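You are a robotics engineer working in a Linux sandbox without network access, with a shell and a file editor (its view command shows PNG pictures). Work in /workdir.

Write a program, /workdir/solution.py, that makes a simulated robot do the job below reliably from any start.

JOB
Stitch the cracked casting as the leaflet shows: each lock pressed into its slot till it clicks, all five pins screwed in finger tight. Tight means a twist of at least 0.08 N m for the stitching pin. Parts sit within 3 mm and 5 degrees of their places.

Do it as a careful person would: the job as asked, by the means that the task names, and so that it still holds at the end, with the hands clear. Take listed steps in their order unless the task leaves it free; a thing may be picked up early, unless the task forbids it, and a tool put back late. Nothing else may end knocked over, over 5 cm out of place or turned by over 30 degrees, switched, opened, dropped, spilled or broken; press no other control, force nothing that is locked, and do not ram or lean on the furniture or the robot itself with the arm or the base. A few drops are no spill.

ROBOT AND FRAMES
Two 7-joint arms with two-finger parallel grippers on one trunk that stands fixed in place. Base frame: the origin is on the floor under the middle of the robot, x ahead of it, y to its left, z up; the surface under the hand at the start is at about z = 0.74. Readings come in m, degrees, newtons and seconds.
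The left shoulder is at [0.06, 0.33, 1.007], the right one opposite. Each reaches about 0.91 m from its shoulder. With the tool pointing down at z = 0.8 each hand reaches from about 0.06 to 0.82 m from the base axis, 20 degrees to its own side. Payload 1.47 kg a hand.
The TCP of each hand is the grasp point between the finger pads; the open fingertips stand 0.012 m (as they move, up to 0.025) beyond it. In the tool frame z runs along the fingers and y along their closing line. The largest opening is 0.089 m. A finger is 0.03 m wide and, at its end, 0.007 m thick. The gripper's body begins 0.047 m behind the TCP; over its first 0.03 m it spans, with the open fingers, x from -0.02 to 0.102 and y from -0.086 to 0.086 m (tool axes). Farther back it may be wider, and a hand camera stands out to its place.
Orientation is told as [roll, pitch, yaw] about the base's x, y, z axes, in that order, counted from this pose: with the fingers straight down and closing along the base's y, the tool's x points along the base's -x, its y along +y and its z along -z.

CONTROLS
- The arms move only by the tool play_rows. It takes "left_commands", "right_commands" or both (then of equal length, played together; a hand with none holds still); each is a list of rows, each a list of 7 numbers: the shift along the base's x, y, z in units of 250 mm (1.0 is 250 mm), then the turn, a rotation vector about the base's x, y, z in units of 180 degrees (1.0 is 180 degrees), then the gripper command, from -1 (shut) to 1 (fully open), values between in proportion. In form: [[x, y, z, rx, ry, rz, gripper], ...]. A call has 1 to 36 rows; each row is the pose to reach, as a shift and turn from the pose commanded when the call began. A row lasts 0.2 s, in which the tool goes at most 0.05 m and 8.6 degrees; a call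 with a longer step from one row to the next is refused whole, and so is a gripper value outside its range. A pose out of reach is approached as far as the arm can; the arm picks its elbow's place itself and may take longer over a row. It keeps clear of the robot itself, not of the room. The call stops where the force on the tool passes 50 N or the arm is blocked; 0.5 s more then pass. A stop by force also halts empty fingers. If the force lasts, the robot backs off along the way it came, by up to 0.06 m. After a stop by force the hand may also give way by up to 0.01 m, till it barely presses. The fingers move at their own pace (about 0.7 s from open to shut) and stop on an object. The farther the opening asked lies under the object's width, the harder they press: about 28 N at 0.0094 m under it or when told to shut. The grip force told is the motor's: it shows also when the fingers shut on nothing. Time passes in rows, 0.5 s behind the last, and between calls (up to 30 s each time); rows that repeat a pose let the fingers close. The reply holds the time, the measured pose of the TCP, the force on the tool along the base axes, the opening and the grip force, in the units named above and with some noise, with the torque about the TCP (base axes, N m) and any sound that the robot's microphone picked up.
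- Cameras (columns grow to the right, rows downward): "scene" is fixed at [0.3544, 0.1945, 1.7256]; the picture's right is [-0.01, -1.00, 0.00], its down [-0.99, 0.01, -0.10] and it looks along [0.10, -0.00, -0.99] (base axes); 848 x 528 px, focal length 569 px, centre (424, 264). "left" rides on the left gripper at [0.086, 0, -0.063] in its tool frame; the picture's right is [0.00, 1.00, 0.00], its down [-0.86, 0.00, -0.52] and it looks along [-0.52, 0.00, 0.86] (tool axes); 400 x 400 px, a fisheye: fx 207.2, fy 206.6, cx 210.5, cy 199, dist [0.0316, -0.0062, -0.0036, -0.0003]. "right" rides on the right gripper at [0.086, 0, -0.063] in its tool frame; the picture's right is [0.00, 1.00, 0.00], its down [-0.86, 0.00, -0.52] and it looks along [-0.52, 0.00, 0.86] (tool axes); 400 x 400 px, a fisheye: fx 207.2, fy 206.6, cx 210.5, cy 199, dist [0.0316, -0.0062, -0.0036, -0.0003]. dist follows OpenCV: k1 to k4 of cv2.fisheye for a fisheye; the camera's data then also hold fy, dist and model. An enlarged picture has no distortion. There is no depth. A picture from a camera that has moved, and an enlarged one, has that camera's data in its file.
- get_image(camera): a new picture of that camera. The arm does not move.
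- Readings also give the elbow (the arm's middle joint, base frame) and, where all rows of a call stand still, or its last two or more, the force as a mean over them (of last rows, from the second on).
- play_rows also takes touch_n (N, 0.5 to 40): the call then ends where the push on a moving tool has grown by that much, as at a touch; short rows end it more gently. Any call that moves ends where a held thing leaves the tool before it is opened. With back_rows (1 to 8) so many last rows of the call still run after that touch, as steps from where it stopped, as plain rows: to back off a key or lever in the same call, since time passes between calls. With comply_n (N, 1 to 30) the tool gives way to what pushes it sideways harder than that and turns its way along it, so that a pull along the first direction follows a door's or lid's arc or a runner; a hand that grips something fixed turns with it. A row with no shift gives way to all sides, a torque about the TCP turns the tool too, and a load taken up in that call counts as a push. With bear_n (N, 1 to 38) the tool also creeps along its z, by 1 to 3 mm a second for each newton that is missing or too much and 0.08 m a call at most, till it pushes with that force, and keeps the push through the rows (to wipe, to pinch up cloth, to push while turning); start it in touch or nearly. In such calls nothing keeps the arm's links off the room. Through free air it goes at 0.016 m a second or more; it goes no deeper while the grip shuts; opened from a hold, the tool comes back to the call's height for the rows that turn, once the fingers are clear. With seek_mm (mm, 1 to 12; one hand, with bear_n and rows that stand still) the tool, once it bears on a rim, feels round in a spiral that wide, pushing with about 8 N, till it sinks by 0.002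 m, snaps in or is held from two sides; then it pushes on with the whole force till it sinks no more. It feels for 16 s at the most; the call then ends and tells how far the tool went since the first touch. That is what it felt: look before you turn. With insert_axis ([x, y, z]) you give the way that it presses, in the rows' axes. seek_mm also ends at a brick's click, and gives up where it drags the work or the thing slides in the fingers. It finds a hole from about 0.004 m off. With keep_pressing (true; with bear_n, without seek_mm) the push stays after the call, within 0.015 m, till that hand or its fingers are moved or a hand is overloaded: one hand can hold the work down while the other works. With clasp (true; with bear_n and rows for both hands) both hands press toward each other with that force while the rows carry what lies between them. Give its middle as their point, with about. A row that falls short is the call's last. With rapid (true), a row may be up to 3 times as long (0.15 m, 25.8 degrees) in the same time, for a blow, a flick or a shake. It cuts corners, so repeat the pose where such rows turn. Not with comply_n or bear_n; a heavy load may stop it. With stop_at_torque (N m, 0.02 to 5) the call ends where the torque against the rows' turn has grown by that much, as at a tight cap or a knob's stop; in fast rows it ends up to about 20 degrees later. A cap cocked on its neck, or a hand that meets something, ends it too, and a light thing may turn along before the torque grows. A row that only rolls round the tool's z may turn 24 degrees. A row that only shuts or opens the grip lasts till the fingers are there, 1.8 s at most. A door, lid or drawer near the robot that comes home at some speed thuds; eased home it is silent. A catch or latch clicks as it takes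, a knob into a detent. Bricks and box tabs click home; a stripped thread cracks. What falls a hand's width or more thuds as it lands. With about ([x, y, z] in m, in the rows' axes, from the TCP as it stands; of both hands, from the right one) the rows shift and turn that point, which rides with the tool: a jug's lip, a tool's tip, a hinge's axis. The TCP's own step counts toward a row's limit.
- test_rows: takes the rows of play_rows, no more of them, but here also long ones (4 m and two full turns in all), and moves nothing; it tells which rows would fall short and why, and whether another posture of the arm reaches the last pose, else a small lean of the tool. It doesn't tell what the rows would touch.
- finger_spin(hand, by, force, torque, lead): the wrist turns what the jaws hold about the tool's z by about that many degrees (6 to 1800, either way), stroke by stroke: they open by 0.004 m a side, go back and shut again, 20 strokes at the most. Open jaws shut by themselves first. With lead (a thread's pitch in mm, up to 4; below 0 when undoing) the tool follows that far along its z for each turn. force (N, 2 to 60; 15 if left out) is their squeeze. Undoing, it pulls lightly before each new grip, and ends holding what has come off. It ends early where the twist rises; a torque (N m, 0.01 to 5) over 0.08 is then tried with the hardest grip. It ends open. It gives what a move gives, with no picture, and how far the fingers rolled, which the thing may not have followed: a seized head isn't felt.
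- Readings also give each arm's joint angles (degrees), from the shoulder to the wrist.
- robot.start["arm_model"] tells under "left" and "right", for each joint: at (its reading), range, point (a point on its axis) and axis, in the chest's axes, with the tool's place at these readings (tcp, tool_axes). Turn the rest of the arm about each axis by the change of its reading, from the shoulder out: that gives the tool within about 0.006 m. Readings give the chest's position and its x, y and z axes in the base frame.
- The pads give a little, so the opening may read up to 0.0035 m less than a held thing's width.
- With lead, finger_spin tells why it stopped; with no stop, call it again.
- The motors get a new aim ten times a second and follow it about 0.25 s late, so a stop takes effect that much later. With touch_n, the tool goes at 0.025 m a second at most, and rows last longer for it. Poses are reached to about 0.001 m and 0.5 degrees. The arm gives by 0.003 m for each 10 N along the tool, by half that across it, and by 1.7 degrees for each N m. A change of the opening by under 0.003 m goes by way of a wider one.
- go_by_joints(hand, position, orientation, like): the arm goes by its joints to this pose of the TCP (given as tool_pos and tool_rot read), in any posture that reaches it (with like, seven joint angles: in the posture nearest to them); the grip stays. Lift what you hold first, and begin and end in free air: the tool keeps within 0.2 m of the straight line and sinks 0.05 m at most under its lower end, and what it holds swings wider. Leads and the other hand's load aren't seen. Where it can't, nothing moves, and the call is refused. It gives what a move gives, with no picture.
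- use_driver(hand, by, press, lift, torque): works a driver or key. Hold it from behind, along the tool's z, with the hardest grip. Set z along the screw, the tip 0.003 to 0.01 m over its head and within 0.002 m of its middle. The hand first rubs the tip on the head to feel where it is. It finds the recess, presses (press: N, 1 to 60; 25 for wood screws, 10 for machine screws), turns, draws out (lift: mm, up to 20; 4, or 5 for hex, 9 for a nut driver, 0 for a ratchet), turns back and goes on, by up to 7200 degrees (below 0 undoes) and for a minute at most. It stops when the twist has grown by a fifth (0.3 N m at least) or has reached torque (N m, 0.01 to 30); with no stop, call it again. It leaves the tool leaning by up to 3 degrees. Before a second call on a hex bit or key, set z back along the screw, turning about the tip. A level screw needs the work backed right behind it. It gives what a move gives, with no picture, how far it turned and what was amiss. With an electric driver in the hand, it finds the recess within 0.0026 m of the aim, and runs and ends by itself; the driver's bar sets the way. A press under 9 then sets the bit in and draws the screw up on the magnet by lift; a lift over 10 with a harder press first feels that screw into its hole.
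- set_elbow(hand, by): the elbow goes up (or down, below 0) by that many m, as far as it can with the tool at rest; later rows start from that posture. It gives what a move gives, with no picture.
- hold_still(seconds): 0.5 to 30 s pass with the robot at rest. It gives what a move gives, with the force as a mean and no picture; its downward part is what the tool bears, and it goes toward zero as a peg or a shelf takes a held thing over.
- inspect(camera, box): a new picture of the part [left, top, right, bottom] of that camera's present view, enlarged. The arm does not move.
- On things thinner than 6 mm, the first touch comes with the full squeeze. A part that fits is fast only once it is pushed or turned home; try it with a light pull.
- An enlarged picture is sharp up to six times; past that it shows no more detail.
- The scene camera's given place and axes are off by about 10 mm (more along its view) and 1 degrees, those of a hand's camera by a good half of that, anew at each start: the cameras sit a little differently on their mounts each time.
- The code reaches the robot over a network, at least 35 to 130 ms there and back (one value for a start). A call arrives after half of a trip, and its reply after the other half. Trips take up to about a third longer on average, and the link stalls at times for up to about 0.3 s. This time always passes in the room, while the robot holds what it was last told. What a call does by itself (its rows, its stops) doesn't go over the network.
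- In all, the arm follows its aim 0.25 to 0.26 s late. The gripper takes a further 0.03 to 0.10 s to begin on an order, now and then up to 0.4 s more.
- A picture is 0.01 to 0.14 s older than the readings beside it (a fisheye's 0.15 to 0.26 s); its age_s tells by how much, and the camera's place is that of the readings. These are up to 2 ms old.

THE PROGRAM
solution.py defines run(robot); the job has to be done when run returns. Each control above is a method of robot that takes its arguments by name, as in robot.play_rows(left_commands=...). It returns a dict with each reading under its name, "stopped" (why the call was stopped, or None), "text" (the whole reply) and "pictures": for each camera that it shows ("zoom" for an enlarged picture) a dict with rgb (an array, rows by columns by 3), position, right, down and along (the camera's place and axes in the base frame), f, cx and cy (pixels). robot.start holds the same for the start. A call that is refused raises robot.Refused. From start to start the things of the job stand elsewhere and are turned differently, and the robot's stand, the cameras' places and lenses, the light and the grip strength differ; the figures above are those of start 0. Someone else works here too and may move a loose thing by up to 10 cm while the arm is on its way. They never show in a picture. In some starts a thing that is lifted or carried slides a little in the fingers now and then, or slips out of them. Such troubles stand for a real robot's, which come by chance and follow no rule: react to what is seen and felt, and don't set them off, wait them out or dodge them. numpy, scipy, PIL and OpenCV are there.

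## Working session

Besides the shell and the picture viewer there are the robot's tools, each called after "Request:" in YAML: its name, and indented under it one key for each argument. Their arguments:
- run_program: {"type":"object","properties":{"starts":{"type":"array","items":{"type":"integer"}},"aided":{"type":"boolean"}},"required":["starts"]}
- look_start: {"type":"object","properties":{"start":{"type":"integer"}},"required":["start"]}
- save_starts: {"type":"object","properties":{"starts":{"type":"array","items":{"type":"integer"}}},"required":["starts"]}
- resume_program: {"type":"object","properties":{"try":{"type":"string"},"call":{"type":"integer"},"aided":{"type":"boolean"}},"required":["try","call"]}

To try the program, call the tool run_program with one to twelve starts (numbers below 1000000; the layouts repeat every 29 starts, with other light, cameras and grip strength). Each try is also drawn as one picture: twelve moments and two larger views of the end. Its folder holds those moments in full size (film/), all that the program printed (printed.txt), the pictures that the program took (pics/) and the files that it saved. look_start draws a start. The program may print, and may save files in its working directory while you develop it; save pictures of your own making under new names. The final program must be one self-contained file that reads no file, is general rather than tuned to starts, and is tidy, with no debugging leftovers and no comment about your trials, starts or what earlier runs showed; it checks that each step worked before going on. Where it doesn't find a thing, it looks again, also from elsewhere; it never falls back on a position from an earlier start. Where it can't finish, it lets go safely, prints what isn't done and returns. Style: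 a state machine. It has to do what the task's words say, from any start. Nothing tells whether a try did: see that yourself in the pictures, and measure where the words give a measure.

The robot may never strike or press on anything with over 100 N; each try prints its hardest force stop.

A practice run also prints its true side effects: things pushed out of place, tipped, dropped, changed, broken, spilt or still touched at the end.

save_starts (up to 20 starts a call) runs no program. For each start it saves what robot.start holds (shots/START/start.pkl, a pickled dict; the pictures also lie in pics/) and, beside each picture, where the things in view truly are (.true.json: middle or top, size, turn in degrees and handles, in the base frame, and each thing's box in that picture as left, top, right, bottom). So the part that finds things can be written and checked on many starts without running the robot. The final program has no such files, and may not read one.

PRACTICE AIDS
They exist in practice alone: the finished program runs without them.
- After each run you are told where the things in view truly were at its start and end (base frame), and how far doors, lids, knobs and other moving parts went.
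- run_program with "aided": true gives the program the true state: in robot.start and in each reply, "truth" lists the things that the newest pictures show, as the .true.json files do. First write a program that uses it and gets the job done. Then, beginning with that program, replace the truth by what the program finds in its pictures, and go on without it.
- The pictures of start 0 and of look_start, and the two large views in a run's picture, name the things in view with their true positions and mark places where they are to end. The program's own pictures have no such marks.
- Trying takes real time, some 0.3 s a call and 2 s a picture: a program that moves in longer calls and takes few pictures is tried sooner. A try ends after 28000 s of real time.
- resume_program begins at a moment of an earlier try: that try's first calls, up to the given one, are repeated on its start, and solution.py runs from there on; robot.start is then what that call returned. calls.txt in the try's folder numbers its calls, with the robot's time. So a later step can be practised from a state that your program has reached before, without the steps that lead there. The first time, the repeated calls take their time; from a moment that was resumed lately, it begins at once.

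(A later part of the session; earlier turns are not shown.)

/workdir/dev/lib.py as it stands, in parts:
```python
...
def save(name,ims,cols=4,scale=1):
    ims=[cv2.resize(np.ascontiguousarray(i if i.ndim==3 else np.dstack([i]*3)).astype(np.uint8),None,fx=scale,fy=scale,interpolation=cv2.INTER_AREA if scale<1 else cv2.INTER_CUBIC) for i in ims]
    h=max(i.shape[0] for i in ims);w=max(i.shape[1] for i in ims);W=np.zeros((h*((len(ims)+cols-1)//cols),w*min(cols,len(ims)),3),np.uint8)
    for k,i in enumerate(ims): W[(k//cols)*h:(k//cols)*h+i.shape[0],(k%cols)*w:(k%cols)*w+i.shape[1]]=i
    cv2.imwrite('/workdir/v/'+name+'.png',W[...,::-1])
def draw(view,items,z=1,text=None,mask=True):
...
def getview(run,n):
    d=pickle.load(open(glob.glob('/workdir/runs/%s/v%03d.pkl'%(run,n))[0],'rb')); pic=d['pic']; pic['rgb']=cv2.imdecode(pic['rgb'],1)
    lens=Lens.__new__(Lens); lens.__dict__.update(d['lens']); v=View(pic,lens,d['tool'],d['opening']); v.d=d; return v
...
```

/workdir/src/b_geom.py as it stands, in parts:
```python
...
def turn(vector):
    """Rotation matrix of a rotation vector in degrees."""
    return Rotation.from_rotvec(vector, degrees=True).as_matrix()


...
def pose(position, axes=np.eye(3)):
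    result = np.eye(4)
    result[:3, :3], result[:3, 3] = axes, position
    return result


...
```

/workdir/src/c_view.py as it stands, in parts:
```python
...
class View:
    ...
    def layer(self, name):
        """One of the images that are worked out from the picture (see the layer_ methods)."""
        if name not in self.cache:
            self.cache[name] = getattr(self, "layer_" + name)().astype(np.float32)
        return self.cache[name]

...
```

Request:
run_program:
  starts: [47,48,51,52,53,54,30,32,34,56,44,45]
  aided: false

```text
start 47: the program ran to its end; ended at 875 s after 485 calls; force stops 0; side effects: none; picture: runs/019_start47/film.png
truly, at the start (base frame, m): medium stitching lock middle [0.606, 0.363, 0.748], turned 8.0 degrees; long stitching lock middle [0.494, 0.349, 0.748], turned -90.0 degrees; long stitching lock middle [0.45, 0.465, 0.748], turned -120.0 degrees; medium stitching lock middle [0.551, 0.435, 0.748], turned -20.0 degrees; short stitching lock middle [0.627, 0.494, 0.748], turned 100.0 degrees; short stitching lock middle [0.675, 0.288, 0.748], turned -1.0 degrees; stitching pin middle [0.388, 0.109, 0.759], turned -107.0 degrees; stitching pin middle [0.39, 0.143, 0.759], turned 134.0 degrees; stitching pin middle [0.713, 0.089, 0.759], turned 137.0 degrees; stitching pin middle [0.426, 0.02, 0.759], turned -122.0 degrees; stitching pin middle [0.605, 0.007, 0.759], turned -102.0 degrees; pin rack middle [0.592, -0.065, 0.749], turned -90.0 degrees; cracked casting middle [0.582, 0.17, 0.753], turned -90.0 degrees; brass wire wheel middle [0.427, -0.247, 0.747], turned -56.0 degrees; brass wire wheel middle [0.532, -0.247, 0.747], turned -39.0 degrees; wooden caddy middle [0.367, 0.775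, 0.762], turned -90.0 degrees
truly, at the end (base frame, m): medium stitching lock middle [0.593, 0.149, 0.765], turned -90.0 degrees; long stitching lock middle [0.577, 0.233, 0.765], turned -90.0 degrees; long stitching lock middle [0.579, 0.191, 0.765], turned 90.0 degrees; medium stitching lock middle [0.57, 0.275, 0.765], turned -90.0 degrees; short stitching lock middle [0.588, 0.107, 0.765], turned 90.0 degrees; short stitching lock middle [0.586, 0.065, 0.765], turned -90.0 degrees; stitching pin middle [0.587, 0.17, 0.771], turned 10.0 degrees; stitching pin middle [0.592, 0.128, 0.771], turned -168.0 degrees; stitching pin middle [0.586, 0.086, 0.771], turned -47.0 degrees; stitching pin middle [0.577, 0.212, 0.771], turned -46.0 degrees; stitching pin middle [0.574, 0.254, 0.771], turned -47.0 degrees; steel wire wheel middle [0.427, -0.435, 0.747], turned -73.0 degrees; brush head gearbox middle [0.5, -0.585, 0.81], turned -90.0 degrees; red nylon wheel middle [0.427, -0.341, 0.747], turned -22.0 degrees; red nylon wheel middle [0.532, -0.435, 0.747], turned -5.0 degrees; spacer collar middle [0.397, -0.72, 0.747], turned -90.0 degrees
All six locks are pressed in and all five pins are tight.

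start 48: the program ran to its end; ended at 871 s after 501 calls; force stops 0; side effects: none; picture: runs/019_start48/film.png
truly, at the start (base frame, m): medium stitching lock middle [0.477, 0.432, 0.748], turned 87.0 degrees; long stitching lock middle [0.552, 0.553, 0.748], turned -127.0 degrees; long stitching lock middle [0.416, 0.329, 0.748], turned -157.0 degrees; medium stitching lock middle [0.755, 0.566, 0.748], turned -169.0 degrees; short stitching lock middle [0.589, 0.425, 0.748], turned 14.0 degrees; short stitching lock middle [0.536, 0.426, 0.748], turned -19.0 degrees; stitching pin middle [0.658, 0.267, 0.759], turned -10.0 degrees; stitching pin middle [0.718, -0.059, 0.759], turned 20.0 degrees; stitching pin middle [0.391, 0.1, 0.759], turned 88.0 degrees; stitching pin middle [0.656, 0.095, 0.759], turned 66.0 degrees; stitching pin middle [0.539, -0.081, 0.759], turned -39.0 degrees; pin rack middle [0.542, -0.015, 0.749], turned -90.0 degrees; brass wire wheel middle [0.482, -0.197, 0.747], turned -39.0 degrees; brass wire wheel middle [0.377, -0.197, 0.747], turned -56.0 degrees; cracked casting middle [0.532, 0.22, 0.753], turned -90.0 degrees; steel wire wheel middle [0.482, -0.291, 0.747], turned -90.0 degrees
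truly, at the end (base frame, m): medium stitching lock middle [0.52, 0.325, 0.765], turned 90.0 degrees; long stitching lock middle [0.529, 0.241, 0.765], turned 90.0 degrees; long stitching lock middle [0.527, 0.283, 0.765], turned 90.0 degrees; medium stitching lock middle [0.542, 0.199, 0.765], turned 90.0 degrees; short stitching lock middle [0.537, 0.157, 0.765], turned -90.0 degrees; short stitching lock middle [0.536, 0.115, 0.765], turned -90.0 degrees; stitching pin middle [0.527, 0.262, 0.771], turned -8.0 degrees; stitching pin middle [0.535, 0.136, 0.771], turned 32.0 degrees; stitching pin middle [0.524, 0.304, 0.771], turned 112.0 degrees; stitching pin middle [0.536, 0.22, 0.771], turned 68.0 degrees; stitching pin middle [0.541, 0.178, 0.771], turned -7.0 degrees; brush head gearbox middle [0.45, -0.535, 0.81], turned -90.0 degrees; steel wire wheel middle [0.377, -0.385, 0.747], turned -73.0 degrees; spacer collar middle [0.347, -0.67, 0.747], turned -90.0 degrees; spacer collar middle [0.412, -0.67, 0.747], turned -21.0 degrees; red nylon wheel middle [0.482, -0.385, 0.747], turned -5.0 degrees
All six locks are pressed in and all five pins are tight.

start 51: the program ran to its end; ended at 1055 s after 587 calls; force stops 0; side effects: none; picture: runs/019_start51/film.png
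truly, at the start (base frame, m): medium stitching lock middle [0.39, 0.078, 0.748], turned -89.0 degrees; long stitching lock middle [0.503, 0.303, 0.748], turned 75.0 degrees; long stitching lock middle [0.392, 0.382, 0.748], turned 82.0 degrees; medium stitching lock middle [0.352, 0.197, 0.748], turned 66.0 degrees; short stitching lock middle [0.6, 0.273, 0.748], turned -94.0 degrees; short stitching lock middle [0.721, 0.384, 0.748], turned -104.0 degrees; stitching pin middle [0.398, -0.134, 0.759], turned -140.0 degrees; stitching pin middle [0.632, 0.013, 0.759], turned -88.0 degrees; stitching pin middle [0.394, -0.182, 0.759], turned -68.0 degrees; stitching pin middle [0.65, 0.104, 0.759], turned -143.0 degrees; stitching pin middle [0.424, 0.023, 0.759], turned -84.0 degrees; pin rack middle [0.542, -0.115, 0.749], turned -90.0 degrees; brass wire wheel middle [0.482, -0.297, 0.747], turned -39.0 degrees; brass wire wheel middle [0.377, -0.297, 0.747], turned -56.0 degrees; steel wire wheel middle [0.482, -0.391, 0.747], turned -90.0 degrees; cracked casting middle [0.532, 0.12, 0.753], turned -90.0 degrees
truly, at the end (base frame, m): medium stitching lock middle [0.543, 0.099, 0.765], turned -90.0 degrees; long stitching lock middle [0.528, 0.183, 0.765], turned 90.0 degrees; long stitching lock middle [0.53, 0.141, 0.765], turned 90.0 degrees; medium stitching lock middle [0.521, 0.225, 0.765], turned 90.0 degrees; short stitching lock middle [0.536, 0.015, 0.765], turned 90.0 degrees; short stitching lock middle [0.538, 0.057, 0.765], turned -90.0 degrees; stitching pin middle [0.542, 0.078, 0.771], turned -67.0 degrees; stitching pin middle [0.525, 0.204, 0.771], turned -51.0 degrees; stitching pin middle [0.536, 0.036, 0.771], turned -12.0 degrees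; stitching pin middle [0.528, 0.162, 0.771], turned -49.0 degrees; stitching pin middle [0.537, 0.12, 0.771], turned 7.0 degrees; steel wire wheel middle [0.377, -0.485, 0.747], turned -73.0 degrees; red nylon wheel middle [0.377, -0.391, 0.747], turned -22.0 degrees; red nylon wheel middle [0.482, -0.485, 0.747], turned -5.0 degrees; brush head gearbox middle [0.45, -0.635, 0.81], turned -90.0 degrees; steel wire wheel middle [0.482, -0.391, 0.747], turned -90.0 degrees
PICK: the short lock has slipped out
CARRY: the short lock has slipped out
All six locks are pressed in and all five pins are tight.

start 52: the program ran to its end; ended at 456 s after 334 calls; force stops 0; side effects: none; picture: runs/019_start52/film.png
truly, at the start (base frame, m): medium stitching lock middle [0.422, 0.409, 0.748], turned 82.0 degrees; long stitching lock middle [0.522, 0.528, 0.748], turned 143.0 degrees; long stitching lock middle [0.394, 0.551, 0.748], turned -138.0 degrees; medium stitching lock middle [0.567, 0.418, 0.748], turned -147.0 degrees; short stitching lock middle [0.629, 0.281, 0.748], turned -3.0 degrees; short stitching lock middle [0.421, 0.357, 0.748], turned 160.0 degrees; stitching pin middle [0.722, -0.06, 0.759], turned -93.0 degrees; stitching pin middle [0.369, 0.17, 0.759], turned -39.0 degrees; stitching pin middle [0.599, 0.066, 0.759], turned -88.0 degrees; stitching pin middle [0.422, 0.056, 0.759], turned -129.0 degrees; stitching pin middle [0.525, -0.09, 0.759], turned 54.0 degrees; pin rack middle [0.542, -0.015, 0.749], turned -90.0 degrees; cracked casting middle [0.532, 0.22, 0.753], turned -90.0 degrees; brass wire wheel middle [0.482, -0.197, 0.747], turned -39.0 degrees; brass wire wheel middle [0.377, -0.197, 0.747],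 turned -56.0 degrees; leaflet middle [0.756, 0.211, 0.873], turned -92.0 degrees
truly, at the end (base frame, m): medium stitching lock middle [0.422, 0.409, 0.748], turned 82.0 degrees; long stitching lock middle [0.522, 0.528, 0.748], turned 143.0 degrees; long stitching lock middle [0.53, 0.241, 0.765], turned 90.0 degrees; medium stitching lock middle [0.567, 0.418, 0.748], turned -147.0 degrees; short stitching lock middle [0.629, 0.281, 0.748], turned -3.0 degrees; short stitching lock middle [0.421, 0.357, 0.748], turned 160.0 degrees; stitching pin middle [0.722, -0.06, 0.759], turned -93.0 degrees; stitching pin middle [0.369, 0.17, 0.759], turned -39.0 degrees; stitching pin middle [0.599, 0.066, 0.759], turned -88.0 degrees; stitching pin middle [0.422, 0.056, 0.759], turned -129.0 degrees; stitching pin middle [0.525, -0.09, 0.759], turned 54.0 degrees; brush head gearbox middle [0.45, -0.535, 0.81], turned -90.0 degrees; steel wire wheel middle [0.377, -0.385, 0.747], turned -73.0 degrees; spacer collar middle [0.347, -0.67, 0.747], turned -90.0 degrees; spacer collar middle [0.412, -0.67, 0.747], turned -21.0 degrees; red nylon wheel middle [0.482, -0.385, 0.747], turned -5.0 degrees
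Not done: long lock 1, medium lock 1, medium lock 2, short lock 1, short lock 2, pin 1, pin 2, pin 3, pin 4, pin 5

start 53: the program ran to its end; ended at 856 s after 500 calls; force stops 0; side effects: none; picture: runs/019_start53/film.png
truly, at the start (base frame, m): medium stitching lock middle [0.662, 0.426, 0.748], turned 21.0 degrees; long stitching lock middle [0.677, 0.29, 0.748], turned 99.0 degrees; long stitching lock middle [0.438, 0.49, 0.748], turned -163.0 degrees; medium stitching lock middle [0.516, 0.45, 0.748], turned 47.0 degrees; short stitching lock middle [0.753, 0.417, 0.748], turned 172.0 degrees; short stitching lock middle [0.703, 0.077, 0.748], turned 69.0 degrees; stitching pin middle [0.486, 0.059, 0.759], turned -76.0 degrees; stitching pin middle [0.703, 0.172, 0.759], turned 4.0 degrees; stitching pin middle [0.472, -0.092, 0.759], turned -150.0 degrees; stitching pin middle [0.43, 0.12, 0.759], turned -12.0 degrees; stitching pin middle [0.425, -0.055, 0.759], turned -46.0 degrees; cracked casting middle [0.582, 0.12, 0.753], turned -90.0 degrees; pin rack middle [0.592, -0.115, 0.749], turned -90.0 degrees; wooden caddy middle [0.367, 0.725, 0.762], turned -90.0 degrees; brass wire wheel middle [0.427, -0.297, 0.747], turned -56.0 degrees; short divider middle [0.607, 0.75, 0.772], turned -90.0 degrees
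truly, at the end (base frame, m): medium stitching lock middle [0.593, 0.099, 0.765], turned -90.0 degrees; long stitching lock middle [0.578, 0.183, 0.765], turned 90.0 degrees; long stitching lock middle [0.58, 0.141, 0.765], turned 90.0 degrees; medium stitching lock middle [0.571, 0.225, 0.765], turned -90.0 degrees; short stitching lock middle [0.586, 0.015, 0.765], turned 90.0 degrees; short stitching lock middle [0.588, 0.057, 0.765], turned 90.0 degrees; stitching pin middle [0.587, 0.12, 0.771], turned -48.0 degrees; stitching pin middle [0.586, 0.036, 0.771], turned -9.0 degrees; stitching pin middle [0.592, 0.078, 0.771], turned -109.0 degrees; stitching pin middle [0.578, 0.162, 0.771], turned 70.0 degrees; stitching pin middle [0.575, 0.204, 0.771], turned 9.0 degrees; steel wire wheel middle [0.427, -0.485, 0.747], turned -73.0 degrees; red nylon wheel middle [0.427, -0.391, 0.747], turned -22.0 degrees; brush head gearbox middle [0.5, -0.635, 0.81], turned -90.0 degrees; red nylon wheel middle [0.532, -0.485, 0.747], turned -5.0 degrees; wooden caddy middle [0.367, 0.725, 0.762], turned -90.0 degrees
PICK: the fingers shut to 0 mm, not on the short lock
All six locks are pressed in and all five pins are tight.

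start 54: the program ran to its end; ended at 1082 s after 643 calls; force stops 0; side effects: none; picture: runs/019_start54/film.png
truly, at the start (base frame, m): medium stitching lock middle [0.644, 0.372, 0.748], turned -146.0 degrees; long stitching lock middle [0.639, 0.516, 0.748], turned -42.0 degrees; long stitching lock middle [0.522, 0.348, 0.748], turned 39.0 degrees; medium stitching lock middle [0.444, 0.314, 0.748], turned -57.0 degrees; short stitching lock middle [0.709, 0.178, 0.748], turned 13.0 degrees; short stitching lock middle [0.438, 0.483, 0.748], turned -144.0 degrees; stitching pin middle [0.434, 0.131, 0.759], turned 95.0 degrees; stitching pin middle [0.427, 0.005, 0.759], turned -41.0 degrees; stitching pin middle [0.682, -0.161, 0.759], turned 14.0 degrees; stitching pin middle [0.592, 0.014, 0.759], turned 0.0 degrees; stitching pin middle [0.706, -0.026, 0.759], turned 39.0 degrees; pin rack middle [0.592, -0.065, 0.749], turned -90.0 degrees; brass wire wheel middle [0.427, -0.247, 0.747], turned -56.0 degrees; brass wire wheel middle [0.532, -0.247, 0.747], turned -39.0 degrees; cracked casting middle [0.582, 0.17, 0.753], turned -90.0 degrees; red nylon wheel middle [0.427, -0.341, 0.747], turned -22.0 degrees
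truly, at the end (base frame, m): medium stitching lock middle [0.571, 0.275, 0.765], turned -90.0 degrees; long stitching lock middle [0.578, 0.233, 0.765], turned -90.0 degrees; long stitching lock middle [0.58, 0.191, 0.765], turned -90.0 degrees; medium stitching lock middle [0.593, 0.149, 0.765], turned -90.0 degrees; short stitching lock middle [0.586, 0.065, 0.765], turned -90.0 degrees; short stitching lock middle [0.588, 0.107, 0.765], turned -90.0 degrees; stitching pin middle [0.575, 0.254, 0.771], turned 133.0 degrees; stitching pin middle [0.578, 0.212, 0.771], turned 72.0 degrees; stitching pin middle [0.586, 0.086, 0.771], turned 30.0 degrees; stitching pin middle [0.587, 0.17, 0.771], turned 71.0 degrees; stitching pin middle [0.592, 0.128, 0.771], turned 51.0 degrees; steel wire wheel middle [0.427, -0.435, 0.747], turned -73.0 degrees; brush head gearbox middle [0.5, -0.585, 0.81], turned -90.0 degrees; red nylon wheel middle [0.427, -0.341, 0.747], turned -22.0 degrees; red nylon wheel middle [0.532, -0.435, 0.747], turned -5.0 degrees; spacer collar middle [0.397, -0.72, 0.747], turned -90.0 degrees
PICK: the fingers shut to 0 mm, not on the short lock
All six locks are pressed in and all five pins are tight.

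start 30: the program ran to its end; ended at 926 s after 517 calls; force stops 0; side effects: none; picture: runs/019_start30/film.png
truly, at the start (base frame, m): medium stitching lock middle [0.659, 0.563, 0.748], turned -77.0 degrees; long stitching lock middle [0.61, 0.408, 0.748], turned 37.0 degrees; long stitching lock middle [0.764, 0.345, 0.748], turned -173.0 degrees; medium stitching lock middle [0.592, 0.492, 0.748], turned 84.0 degrees; short stitching lock middle [0.519, 0.373, 0.748], turned -81.0 degrees; short stitching lock middle [0.476, 0.318, 0.748], turned 113.0 degrees; stitching pin middle [0.523, 0.245, 0.759], turned 68.0 degrees; stitching pin middle [0.765, -0.059, 0.759], turned -83.0 degrees; stitching pin middle [0.527, 0.135, 0.759], turned 99.0 degrees; stitching pin middle [0.749, 0.113, 0.759], turned 156.0 degrees; stitching pin middle [0.51, -0.055, 0.759], turned -27.0 degrees; pin rack middle [0.642, -0.015, 0.749], turned -90.0 degrees; brass wire wheel middle [0.477, -0.197, 0.747], turned -56.0 degrees; cracked casting middle [0.632, 0.22, 0.753], turned -90.0 degrees; brass wire wheel middle [0.582, -0.197, 0.747], turned -39.0 degrees; red nylon wheel middle [0.477, -0.291, 0.747], turned -22.0 degrees
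truly, at the end (base frame, m): medium stitching lock middle [0.643, 0.199, 0.765], turned -90.0 degrees; long stitching lock middle [0.63, 0.241, 0.765], turned -90.0 degrees; long stitching lock middle [0.628, 0.283, 0.765], turned 90.0 degrees; medium stitching lock middle [0.621, 0.325, 0.765], turned 90.0 degrees; short stitching lock middle [0.638, 0.157, 0.765], turned -90.0 degrees; short stitching lock middle [0.636, 0.115, 0.765], turned 90.0 degrees; stitching pin middle [0.628, 0.262, 0.771], turned 92.0 degrees; stitching pin middle [0.636, 0.136, 0.771], turned -66.0 degrees; stitching pin middle [0.625, 0.304, 0.771], turned 150.0 degrees; stitching pin middle [0.642, 0.178, 0.771], turned 150.0 degrees; stitching pin middle [0.637, 0.22, 0.771], turned 9.0 degrees; steel wire wheel middle [0.477, -0.385, 0.747], turned -73.0 degrees; brush head gearbox middle [0.55, -0.535, 0.81], turned -90.0 degrees; spacer collar middle [0.447, -0.67, 0.747], turned -90.0 degrees; spacer collar middle [0.512, -0.67, 0.747], turned -21.0 degrees; red nylon wheel middle [0.477, -0.291, 0.747], turned -22.0 degrees
All six locks are pressed in and all five pins are tight.

start 32: the program ran to its end; ended at 1649 s after 927 calls; force stops 0; side effects: none; picture: runs/019_start32/film.png
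truly, at the start (base frame, m): medium stitching lock middle [0.525, 0.029, 0.748], turned 170.0 degrees; long stitching lock middle [0.726, 0.305, 0.748], turned -47.0 degrees; long stitching lock middle [0.466, 0.095, 0.748], turned 139.0 degrees; medium stitching lock middle [0.475, 0.275, 0.748], turned 74.0 degrees; short stitching lock middle [0.631, 0.354, 0.748], turned -1.0 degrees; short stitching lock middle [0.445, 0.39, 0.748], turned 11.0 degrees; stitching pin middle [0.792, -0.221, 0.759], turned -50.0 degrees; stitching pin middle [0.514, -0.026, 0.759], turned -59.0 degrees; stitching pin middle [0.442, -0.244, 0.759], turned 45.0 degrees; stitching pin middle [0.735, 0.128, 0.759], turned -129.0 degrees; stitching pin middle [0.554, -0.24, 0.759], turned 51.0 degrees; brass wire wheel middle [0.582, -0.347, 0.747], turned -39.0 degrees; pin rack middle [0.642, -0.165, 0.749], turned -90.0 degrees; brass wire wheel middle [0.477, -0.347, 0.747], turned -56.0 degrees; cracked casting middle [0.632, 0.07, 0.753], turned -90.0 degrees; steel wire wheel middle [0.582, -0.441, 0.747], turned -90.0 degrees
truly, at the end (base frame, m): medium stitching lock middle [0.643, 0.049, 0.765], turned -90.0 degrees; long stitching lock middle [0.63, 0.091, 0.765], turned 90.0 degrees; long stitching lock middle [0.628, 0.133, 0.765], turned 90.0 degrees; medium stitching lock middle [0.621, 0.175, 0.765], turned 90.0 degrees; short stitching lock middle [0.636, -0.035, 0.765], turned -91.0 degrees; short stitching lock middle [0.638, 0.007, 0.765], turned -90.0 degrees; stitching pin middle [0.636, -0.014, 0.771], turned -31.0 degrees; stitching pin middle [0.625, 0.154, 0.771], turned 11.0 degrees; stitching pin middle [0.637, 0.07, 0.771], turned 131.0 degrees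; stitching pin middle [0.628, 0.112, 0.771], turned -49.0 degrees; stitching pin middle [0.642, 0.028, 0.771], turned 69.0 degrees; steel wire wheel middle [0.477, -0.535, 0.747], turned -73.0 degrees; red nylon wheel middle [0.477, -0.441, 0.747], turned -22.0 degrees; wooden caddy middle [0.417, 0.675, 0.762], turned -90.0 degrees; brass wire wheel middle [0.477, -0.347, 0.747], turned -56.0 degrees; red nylon wheel middle [0.582, -0.535, 0.747], turned -5.0 degrees
CARRY: the long lock has slipped out
CARRY: the long lock has slipped out
All six locks are pressed in and all five pins are tight.

start 34: the program ran to its end; ended at 940 s after 548 calls; force stops 0; side effects: none; picture: runs/019_start34/film.png
truly, at the start (base frame, m): medium stitching lock middle [0.475, 0.387, 0.748], turned -48.0 degrees; long stitching lock middle [0.71, 0.315, 0.748], turned 153.0 degrees; long stitching lock middle [0.623, 0.272, 0.748], turned -81.0 degrees; medium stitching lock middle [0.569, 0.311, 0.748], turned -105.0 degrees; short stitching lock middle [0.6, 0.374, 0.748], turned -22.0 degrees; short stitching lock middle [0.475, 0.249, 0.748], turned 178.0 degrees; stitching pin middle [0.759, -0.176, 0.759], turned -2.0 degrees; stitching pin middle [0.812, -0.245, 0.759], turned 156.0 degrees; stitching pin middle [0.53, -0.174, 0.759], turned 2.0 degrees; stitching pin middle [0.474, -0.107, 0.759], turned -74.0 degrees; stitching pin middle [0.764, -0.142, 0.759], turned 144.0 degrees; pin rack middle [0.642, -0.165, 0.749], turned -90.0 degrees; cracked casting middle [0.632, 0.07, 0.753], turned -90.0 degrees; brass wire wheel middle [0.477, -0.347, 0.747], turned -56.0 degrees; brass wire wheel middle [0.582, -0.347, 0.747], turned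 -39.0 degrees
truly, at the end (base frame, m): medium stitching lock middle [0.643, 0.049, 0.765], turned -90.0 degrees; long stitching lock middle [0.63, 0.091, 0.765], turned 90.0 degrees; long stitching lock middle [0.628, 0.133, 0.765], turned -90.0 degrees; medium stitching lock middle [0.621, 0.175, 0.765], turned -90.0 degrees; short stitching lock middle [0.638, 0.007, 0.765], turned -90.0 degrees; short stitching lock middle [0.636, -0.035, 0.765], turned 90.0 degrees; stitching pin middle [0.642, 0.028, 0.771], turned 10.0 degrees; stitching pin middle [0.636, -0.014, 0.771], turned 169.0 degrees; stitching pin middle [0.625, 0.154, 0.771], turned 70.0 degrees; stitching pin middle [0.628, 0.112, 0.771], turned 4.0 degrees; stitching pin middle [0.637, 0.07, 0.771], turned 151.0 degrees; steel wire wheel middle [0.477, -0.535, 0.747], turned -73.0 degrees; red nylon wheel middle [0.477, -0.441, 0.747], turned -22.0 degrees; wooden caddy middle [0.417, 0.675, 0.762], turned -90.0 degrees; brass wire wheel middle [0.477, -0.347, 0.747], turned -56.0 degrees; red nylon wheel middle [0.582, -0.535, 0.747], turned -5.0 degrees
All six locks are pressed in and all five pins are tight.

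start 56: the program ran to its end; ended at 958 s after 526 calls; force stops 0; side effects: none; picture: runs/019_start56/film.png
truly, at the start (base frame, m): medium stitching lock middle [0.372, 0.19, 0.748], turned -82.0 degrees; long stitching lock middle [0.613, 0.41, 0.748], turned -163.0 degrees; long stitching lock middle [0.638, 0.223, 0.748], turned -171.0 degrees; medium stitching lock middle [0.682, 0.387, 0.748], turned -97.0 degrees; short stitching lock middle [0.651, 0.143, 0.748], turned -179.0 degrees; short stitching lock middle [0.47, 0.346, 0.748], turned 172.0 degrees; stitching pin middle [0.373, -0.033, 0.759], turned 7.0 degrees; stitching pin middle [0.423, 0.13, 0.759], turned 69.0 degrees; stitching pin middle [0.516, -0.068, 0.758], turned 115.0 degrees; stitching pin middle [0.659, -0.114, 0.759], turned -32.0 degrees; stitching pin middle [0.659, -0.006, 0.759], turned -160.0 degrees; pin rack middle [0.503, -0.11, 0.749], turned -110.0 degrees; brass wire wheel middle [0.482, -0.297, 0.747], turned -39.0 degrees; brass wire wheel middle [0.377, -0.297, 0.747], turned -56.0 degrees; cracked casting middle [0.532, 0.12, 0.753], turned -90.0 degrees; steel wire wheel middle [0.482, -0.391, 0.747], turned -90.0 degrees
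truly, at the end (base frame, m): medium stitching lock middle [0.543, 0.099, 0.765], turned -90.0 degrees; long stitching lock middle [0.528, 0.183, 0.765], turned 90.0 degrees; long stitching lock middle [0.53, 0.141, 0.765], turned 90.0 degrees; medium stitching lock middle [0.521, 0.225, 0.765], turned -90.0 degrees; short stitching lock middle [0.538, 0.057, 0.765], turned -90.0 degrees; short stitching lock middle [0.536, 0.015, 0.765], turned 90.0 degrees; stitching pin middle [0.525, 0.204, 0.771], turned 70.0 degrees; stitching pin middle [0.528, 0.162, 0.771], turned 132.0 degrees; stitching pin middle [0.542, 0.078, 0.771], turned 133.0 degrees; stitching pin middle [0.536, 0.036, 0.771], turned -32.0 degrees; stitching pin middle [0.537, 0.12, 0.771], turned -48.0 degrees; steel wire wheel middle [0.377, -0.485, 0.747], turned -73.0 degrees; red nylon wheel middle [0.377, -0.391, 0.747], turned -22.0 degrees; red nylon wheel middle [0.482, -0.485, 0.747], turned -5.0 degrees; brush head gearbox middle [0.45, -0.635, 0.81], turned -90.0 degrees; steel wire wheel middle [0.482, -0.391, 0.747], turned -90.0 degrees
CARRY: the medium lock has slipped out
All six locks are pressed in and all five pins are tight.

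start 44: the program ran to its end; ended at 1070 s after 582 calls; force stops 0; side effects: none; picture: runs/019_start44/film.png
truly, at the start (base frame, m): medium stitching lock middle [0.426, 0.126, 0.748], turned -26.0 degrees; long stitching lock middle [0.784, 0.445, 0.748], turned 92.0 degrees; long stitching lock middle [0.486, 0.344, 0.748], turned -178.0 degrees; medium stitching lock middle [0.545, 0.478, 0.748], turned 79.0 degrees; short stitching lock middle [0.565, 0.331, 0.748], turned 115.0 degrees; short stitching lock middle [0.699, 0.207, 0.748], turned 112.0 degrees; stitching pin middle [0.692, 0.152, 0.759], turned 73.0 degrees; stitching pin middle [0.463, -0.027, 0.759], turned 50.0 degrees; stitching pin middle [0.475, 0.112, 0.759], turned -42.0 degrees; stitching pin middle [0.689, 0.098, 0.759], turned 158.0 degrees; stitching pin middle [0.405, 0.016, 0.759], turned -85.0 degrees; pin rack middle [0.592, -0.065, 0.749], turned -90.0 degrees; brass wire wheel middle [0.427, -0.247, 0.747], turned -56.0 degrees; brass wire wheel middle [0.532, -0.247, 0.747], turned -39.0 degrees; cracked casting middle [0.582, 0.17, 0.753], turned -90.0 degrees
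truly, at the end (base frame, m): medium stitching lock middle [0.593, 0.149, 0.765], turned -90.0 degrees; long stitching lock middle [0.578, 0.233, 0.765], turned 90.0 degrees; long stitching lock middle [0.58, 0.191, 0.765], turned 90.0 degrees; medium stitching lock middle [0.571, 0.275, 0.765], turned 90.0 degrees; short stitching lock middle [0.588, 0.107, 0.765], turned 90.0 degrees; short stitching lock middle [0.586, 0.065, 0.765], turned 90.0 degrees; stitching pin middle [0.587, 0.17, 0.771], turned -170.0 degrees; stitching pin middle [0.592, 0.128, 0.771], turned -171.0 degrees; stitching pin middle [0.575, 0.254, 0.771], turned 10.0 degrees; stitching pin middle [0.578, 0.212, 0.771], turned -108.0 degrees; stitching pin middle [0.586, 0.086, 0.771], turned 8.0 degrees; steel wire wheel middle [0.427, -0.435, 0.747], turned -73.0 degrees; brush head gearbox middle [0.5, -0.585, 0.81], turned -90.0 degrees; red nylon wheel middle [0.427, -0.341, 0.747], turned -22.0 degrees; red nylon wheel middle [0.532, -0.435, 0.747], turned -5.0 degrees; spacer collar middle [0.397, -0.72, 0.747], turned -90.0 degrees
PICK: the short lock has slipped out
PICK: the short lock has slipped out
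All six locks are pressed in and all five pins are tight.

start 45: the program ran to its end; ended at 868 s after 514 calls; force stops 0; side effects: none; picture: runs/019_start45/film.png
truly, at the start (base frame, m): medium stitching lock middle [0.499, 0.342, 0.748], turned -128.0 degrees; long stitching lock middle [0.684, 0.123, 0.748], turned -10.0 degrees; long stitching lock middle [0.656, 0.337, 0.748], turned 86.0 degrees; medium stitching lock middle [0.641, 0.391, 0.748], turned -78.0 degrees; short stitching lock middle [0.771, 0.502, 0.748], turned 75.0 degrees; short stitching lock middle [0.406, 0.515, 0.748], turned 154.0 degrees; stitching pin middle [0.608, 0.003, 0.759], turned 90.0 degrees; stitching pin middle [0.447, -0.108, 0.759], turned -21.0 degrees; stitching pin middle [0.418, -0.017, 0.759], turned 25.0 degrees; stitching pin middle [0.728, -0.12, 0.759], turned -43.0 degrees; stitching pin middle [0.394, 0.08, 0.759], turned -26.0 degrees; pin rack middle [0.592, -0.065, 0.749], turned -90.0 degrees; cracked casting middle [0.582, 0.17, 0.753], turned -90.0 degrees; brass wire wheel middle [0.427, -0.247, 0.747], turned -56.0 degrees; brass wire wheel middle [0.532, -0.247, 0.747], turned -39.0 degrees
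truly, at the end (base frame, m): medium stitching lock middle [0.593, 0.149, 0.765], turned -90.0 degrees; long stitching lock middle [0.58, 0.191, 0.765], turned -90.0 degrees; long stitching lock middle [0.578, 0.233, 0.765], turned 90.0 degrees; medium stitching lock middle [0.571, 0.275, 0.765], turned -90.0 degrees; short stitching lock middle [0.588, 0.107, 0.765], turned 89.0 degrees; short stitching lock middle [0.586, 0.065, 0.765], turned 90.0 degrees; stitching pin middle [0.575, 0.254, 0.771], turned 132.0 degrees; stitching pin middle [0.587, 0.17, 0.771], turned 75.0 degrees; stitching pin middle [0.592, 0.128, 0.771], turned 71.0 degrees; stitching pin middle [0.586, 0.086, 0.771], turned -28.0 degrees; stitching pin middle [0.578, 0.212, 0.771], turned 8.0 degrees; steel wire wheel middle [0.427, -0.435, 0.747], turned -73.0 degrees; brush head gearbox middle [0.5, -0.585, 0.81], turned -90.0 degrees; red nylon wheel middle [0.427, -0.341, 0.747], turned -22.0 degrees; red nylon wheel middle [0.532, -0.435, 0.747], turned -5.0 degrees; spacer collar middle [0.397, -0.72, 0.747], turned -90.0 degrees
All six locks are pressed in and all five pins are tight.
```

```bash
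cd /workdir; python3 dev/brief.py '019_start52' | cut -c1-300; grep -E "==|locate|map|look .* None" runs/019_start52/log.txt | cut -c1-230 | head -90
```

```text
##### 019_start52
 MAKE_ROOM FIND_CASTING CALIBRATE SEARCH CALIBRATE SEARCH
 231 c173 r [l long c1.9 p0 b0] held(0.74|-0.1 0.2 0.3|0.0 -0.2 0.1) snap
 269 c199 l SEARCH
 358 c269 r SEARCH
 452 c332 r LEAVE <<Not done: long lock 1, medium lock 1, medium lock 2, short lock 1, short lock 2, pin 1, pin 2, pin 3, pin 4, pin 5>> end   456.2 
    0.0 == MAKE_ROOM left call 0 done 0
    7.9 == FIND_CASTING left call 2 done 0
   13.3    look 1 call 7 None
   18.8    look 2 call 11 None
   18.8    map casting (0.5274 0.2222 0.7660|0.0 0.0 0.0) leaflet False rack (0.5354 -0.0138 0.7490|0.0 0.0 177.0) mat ('(0.4774 0.1542 0.7400|0.0 0.0 0.0)', array([0.186, 0.288, 0.   ])) missing [('long lock', 2), ('medium lock',
   18.8 == CALIBRATE left call 11 done 0
   45.0 == SEARCH left call 38 done 0
   52.1    look 9 call 43 None
   52.1    locate ('short lock (0.6293 0.2815 0.7479|0.0 0.0 86.2) like 0.80 sup 0.69', '') 0.0s
   52.1    locate ('short lock (0.6293 0.2815 0.7479|0.0 0.0 86.2) like 0.80 sup 0.69', '') 0.0s
   52.1    locate ('short lock (0.4212 0.3576 0.7479|0.0 0.0 71.4) like 0.84 sup 0.70', '') 0.1s
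   52.1    locate ('short lock (0.4212 0.3576 0.7479|0.0 0.0 71.4) like 0.84 sup 0.70', '') 0.2s
   52.1    locate ('pin (0.5251 -0.0893 0.7709|0.0 0.0 24.3) like 0.85 sup 0.96', '') 0.2s
   52.1    locate ('pin (0.5251 -0.0893 0.7709|0.0 0.0 24.3) like 0.85 sup 0.96', '') 0.1s
   52.1    locate ('pin (0.7220 -0.0597 0.7709|0.0 0.0 -5.0) like 0.89 sup 0.93', '') 0.1s
   52.1    locate ('pin (0.7220 -0.0597 0.7709|0.0 0.0 -5.0) like 0.89 sup 0.93', '') 0.1s
   52.1    locate ('pin (0.4218 0.0565 0.7710|0.0 0.0 21.3) like 0.69 sup 1.00', '') 0.1s
   52.1    locate ('pin (0.4218 0.0565 0.7710|0.0 0.0 21.3) like 0.69 sup 1.00', '') 0.1s
   52.1    locate ('pin (0.5989 0.0657 0.7710|0.0 0.0 2.0) like 0.87 sup 1.00', '') 0.1s
   52.1    locate ('pin (0.5989 0.0657 0.7710|0.0 0.0 2.0) like 0.87 sup 1.00', '') 0.0s
   52.1    locate ('pin (0.3693 0.1709 0.7710|0.0 0.0 47.5) like 0.87 sup 0.99', '') 0.1s
   52.1    locate ('pin (0.3693 0.1709 0.7710|0.0 0.0 47.5) like 0.87 sup 0.99', '') 0.1s
   67.7    look 17 call 55 None
   73.3    look 18 call 60 None
   73.3    locate ('medium lock (0.5673 0.4178 0.7480|0.0 0.0 122.5) like 0.83 sup 0.77', '') 0.1s
   73.3    locate ('medium lock (0.5673 0.4178 0.7480|0.0 0.0 122.5) like 0.83 sup 0.77', '') 0.1s
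   73.3    locate ('medium lock (0.4216 0.4081 0.7480|0.0 0.0 -8.2) like 0.83 sup 0.77', '') 0.1s
   73.3    locate ('medium lock (0.4216 0.4081 0.7480|0.0 0.0 -8.2) like 0.83 sup 0.77', '') 0.1s
   73.3    locate ('short lock (0.5347 0.5457 0.7481|0.0 0.0 52.3) like 0.57 sup 0.56', '') 0.0s
   73.3    locate ('short lock (0.5347 0.5457 0.7481|0.0 0.0 52.3) like 0.57 sup 0.56', '') 0.0s
   73.3    locate ('long lock (0.3933 0.5500 0.7480|0.0 0.0 131.7) like 0.55 sup 0.66', '') 0.1s
   73.3    locate ('long lock (0.3933 0.5501 0.7480|0.0 0.0 131.8) like 0.57 sup 0.67', '') 0.1s
   83.4    look 24 call 70 None
   83.4    locate ('medium lock (0.5153 0.5195 0.7480|0.0 0.0 53.5) like 0.66 sup 0.67', '') 0.1s
   83.4    locate ('medium lock (0.5153 0.5195 0.7480|0.0 0.0 53.5) like 0.66 sup 0.67', '') 0.1s
   90.8    look 26 call 76 None
   99.1    look 27 call 80 None
  107.7    look 28 call 84 None
  107.7    locate (None, '') 0.0s
  107.7    locate_seated ('long lock (0.5298 0.2410 0.7597|0.0 0.0 -0.3) like -0.36 sup 0.59', '') 0.1s
  107.7    locate (None, '') 0.0s
  117.7    look 30 call 89 None
  117.7    locate ('long lock (0.4186 -0.1529 0.7450|90.0 0.0 18.4) like 0.98 sup 0.04', '') 0.4s
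  117.7    locate ('long lock (0.4223 -0.1461 0.7450|90.0 0.0 -0.1) like 1.00 sup 0.12', '') 0.5s
  128.2    map casting (0.5318 0.2202 0.7660|0.0 0.0 -0.0) leaflet (0.6598 0.2126 0.7400|0.0 0.0 -2.0) rack (0.5396 -0.0118 0.7490|0.0 0.0 3.0) mat ('(0.5917 0.2411 0.7400|0.0 0.0 -0.0)', array([0.30006957, 0.3750283 , 0.        ]
  128.2 == CALIBRATE right call 93 done 0
  153.9 == SEARCH right call 119 done 0
  169.9    look 39 call 125 None
  177.0    look 40 call 129 None
  181.2    look 41 call 134 None
  185.0    look 42 call 139 None
  189.3    look 43 call 144 None
  196.4    look 44 call 148 None
  204.2    look 45 call 153 None
  211.0    look 46 call 157 None
  221.7    look 47 call 163 None
  224.9    look 48 call 167 None
  224.9    locate ('long lock (0.4859 -0.1543 0.7450|90.0 0.0 160.3) like 1.00 sup 0.03', '') 0.3s
  224.9    locate ('long lock (0.4677 -0.1610 0.7450|90.0 0.0 34.7) like 0.99 sup 0.04', '') 0.5s
  231.2    look 51 call 173 None
  231.2    map casting (0.5318 0.2202 0.7660|0.0 0.0 -0.0) leaflet (0.6598 0.2126 0.7400|0.0 0.0 -2.0) rack (0.5396 -0.0118 0.7490|0.0 0.0 3.0) mat ('(0.5917 0.2411 0.7400|0.0 0.0 -0.0)', array([0.30006957, 0.3750283 , 0.        ]
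  231.2 == CHOOSE right call 173 done 0
  236.8 == EXAMINE left call 175 done 0
  240.9    locate ('long lock (0.3941 0.5504 0.7478|0.0 0.0 132.0) like 0.80 sup 0.75', '') 0.2s
  240.9 == PICK left call 181 done 0
  248.7 == CARRY left call 185 done 0
  253.2 == ALIGN left call 187 done 0
  254.2    locate_held ('long lock (0.5297 0.2419 0.7962|-0.1 0.3 0.0) like 0.97 sup 0.74', 'moved', [-0.1, 0.2, 0.3], [0.0, -0.2, 0.1], '') 0.1s
  254.2 == INSERT left call 189 done 0
  261.2 == PRESS left call 194 done 0
  267.8 == VERIFY left call 197 done 0
  268.8    locate_seated ('long lock (0.5299 0.2411 0.7650|0.0 0.0 0.0) like 0.87 sup 0.91', '') 0.1s
  268.8 == CHOOSE left call 199 done 1
  268.8 == SEARCH left call 199 done 1
  274.6    look 56 call 204 None
  274.6    locate ('short lock (0.6291 0.2821 0.7479|0.0 0.0 85.8) like 0.81 sup 0.72', '') 0.0s
  274.6    locate ('short lock (0.6291 0.2821 0.7479|0.0 0.0 85.8) like 0.81 sup 0.72', '') 0.0s
  274.6    locate ('short lock (0.4210 0.3579 0.7479|0.0 0.0 71.9) like 0.84 sup 0.70', '') 0.0s
  274.6    locate ('short lock (0.4210 0.3580 0.7479|0.0 0.0 71.7) like 0.85 sup 0.69', '') 0.3s
  284.4    look 60 call 211 None
  288.6    look 61 call 216 None
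  288.6    locate ('medium lock (0.5675 0.4181 0.7480|0.0 0.0 122.4) like 0.82 sup 0.80', '') 0.1s
  288.6    locate ('medium lock (0.5675 0.4181 0.7480|0.0 0.0 122.4) like 0.82 sup 0.80', '') 0.1s
  288.6    locate ('medium lock (0.4218 0.4084 0.7480|0.0 0.0 171.8) like 0.83 sup 0.76', '') 0.1s
  288.6    locate ('medium lock (0.4218 0.4084 0.7480|0.0 0.0 171.8) like 0.83 sup 0.76', '') 0.1s
  288.6    locate ('long lock (0.5226 0.5278 0.7480|0.0 0.0 54.3) like 0.58 sup 0.55', '') 0.1s
  288.6    locate ('medium lock (0.5283 0.5370 0.7481|0.0 0.0 52.8) like 0.69 sup 0.59', '') 0.1s
  295.9    look 66 call 225 None
  295.9    locate ('short lock (0.5088 0.5106 0.7480|0.0 0.0 53.5) like 0.51 sup 0.61', '') 0.1s
  295.9    locate ('short lock (0.5088 0.5106 0.7480|0.0 0.0 53.5) like 0.51 sup 0.61', '') 0.1s
```

```bash
cd /workdir; grep -E "look|locate" runs/019_start52/log.txt | sed -n 36,60p | cut -c1-150; cd dev; cat > t31.py <<'E'
from lib import *
R='019_start52'
F=pose([0.522,0.528,0.748],turn([0,0,53]))
ims=[]
for n in (18,21,22,24,25,61,64,65):
    v=getview(R,n); ims.append(draw(v,[],1,str(n)))
    if n in (21,22,25,64): 
        g=v.layer('gold'); ims.append(np.dstack([(g+1)*127]*3))
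save('a',ims,4,1)
E
python3 t31.py
```

```text
   73.3    look 20 call 62 [0.422 0.41  0.755]
   73.3    locate ('medium lock (0.4216 0.4081 0.7480|0.0 0.0 -8.2) like 0.83 sup 0.77', '') 0.1s
   73.3    locate ('medium lock (0.4216 0.4081 0.7480|0.0 0.0 -8.2) like 0.83 sup 0.77', '') 0.1s
   73.3    look 21 call 63 [0.538 0.548 0.755]
   73.3    locate ('short lock (0.5347 0.5457 0.7481|0.0 0.0 52.3) like 0.57 sup 0.56', '') 0.0s
   73.3    locate ('short lock (0.5347 0.5457 0.7481|0.0 0.0 52.3) like 0.57 sup 0.56', '') 0.0s
   73.3    look 22 call 64 [0.385 0.561 0.755]
   73.3    locate ('long lock (0.3933 0.5500 0.7480|0.0 0.0 131.7) like 0.55 sup 0.66', '') 0.1s
   73.3    look 23 call 65 [0.393 0.55  0.748]
   73.3    locate ('long lock (0.3933 0.5501 0.7480|0.0 0.0 131.8) like 0.57 sup 0.67', '') 0.1s
   83.4    look 24 call 70 None
   83.4    look 25 call 71 [0.513 0.514 0.755]
   83.4    locate ('medium lock (0.5153 0.5195 0.7480|0.0 0.0 53.5) like 0.66 sup 0.67', '') 0.1s
   83.4    locate ('medium lock (0.5153 0.5195 0.7480|0.0 0.0 53.5) like 0.66 sup 0.67', '') 0.1s
   90.8    look 26 call 76 None
   99.1    look 27 call 80 None
  107.7    look 28 call 84 None
  107.7    look 29 call 85 [0.516 0.241 0.755]
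  107.7    locate (None, '') 0.0s
  107.7    locate_seated ('long lock (0.5298 0.2410 0.7597|0.0 0.0 -0.3) like -0.36 sup 0.59', '') 0.1s
  107.7    locate (None, '') 0.0s
  117.7    look 30 call 89 None
  117.7    look 31 call 90 [ 0.436 -0.136  0.755]
  117.7    locate ('long lock (0.4186 -0.1529 0.7450|90.0 0.0 18.4) like 0.98 sup 0.04', '') 0.4s
  117.7    look 32 call 91 [ 0.419 -0.153  0.745]
```

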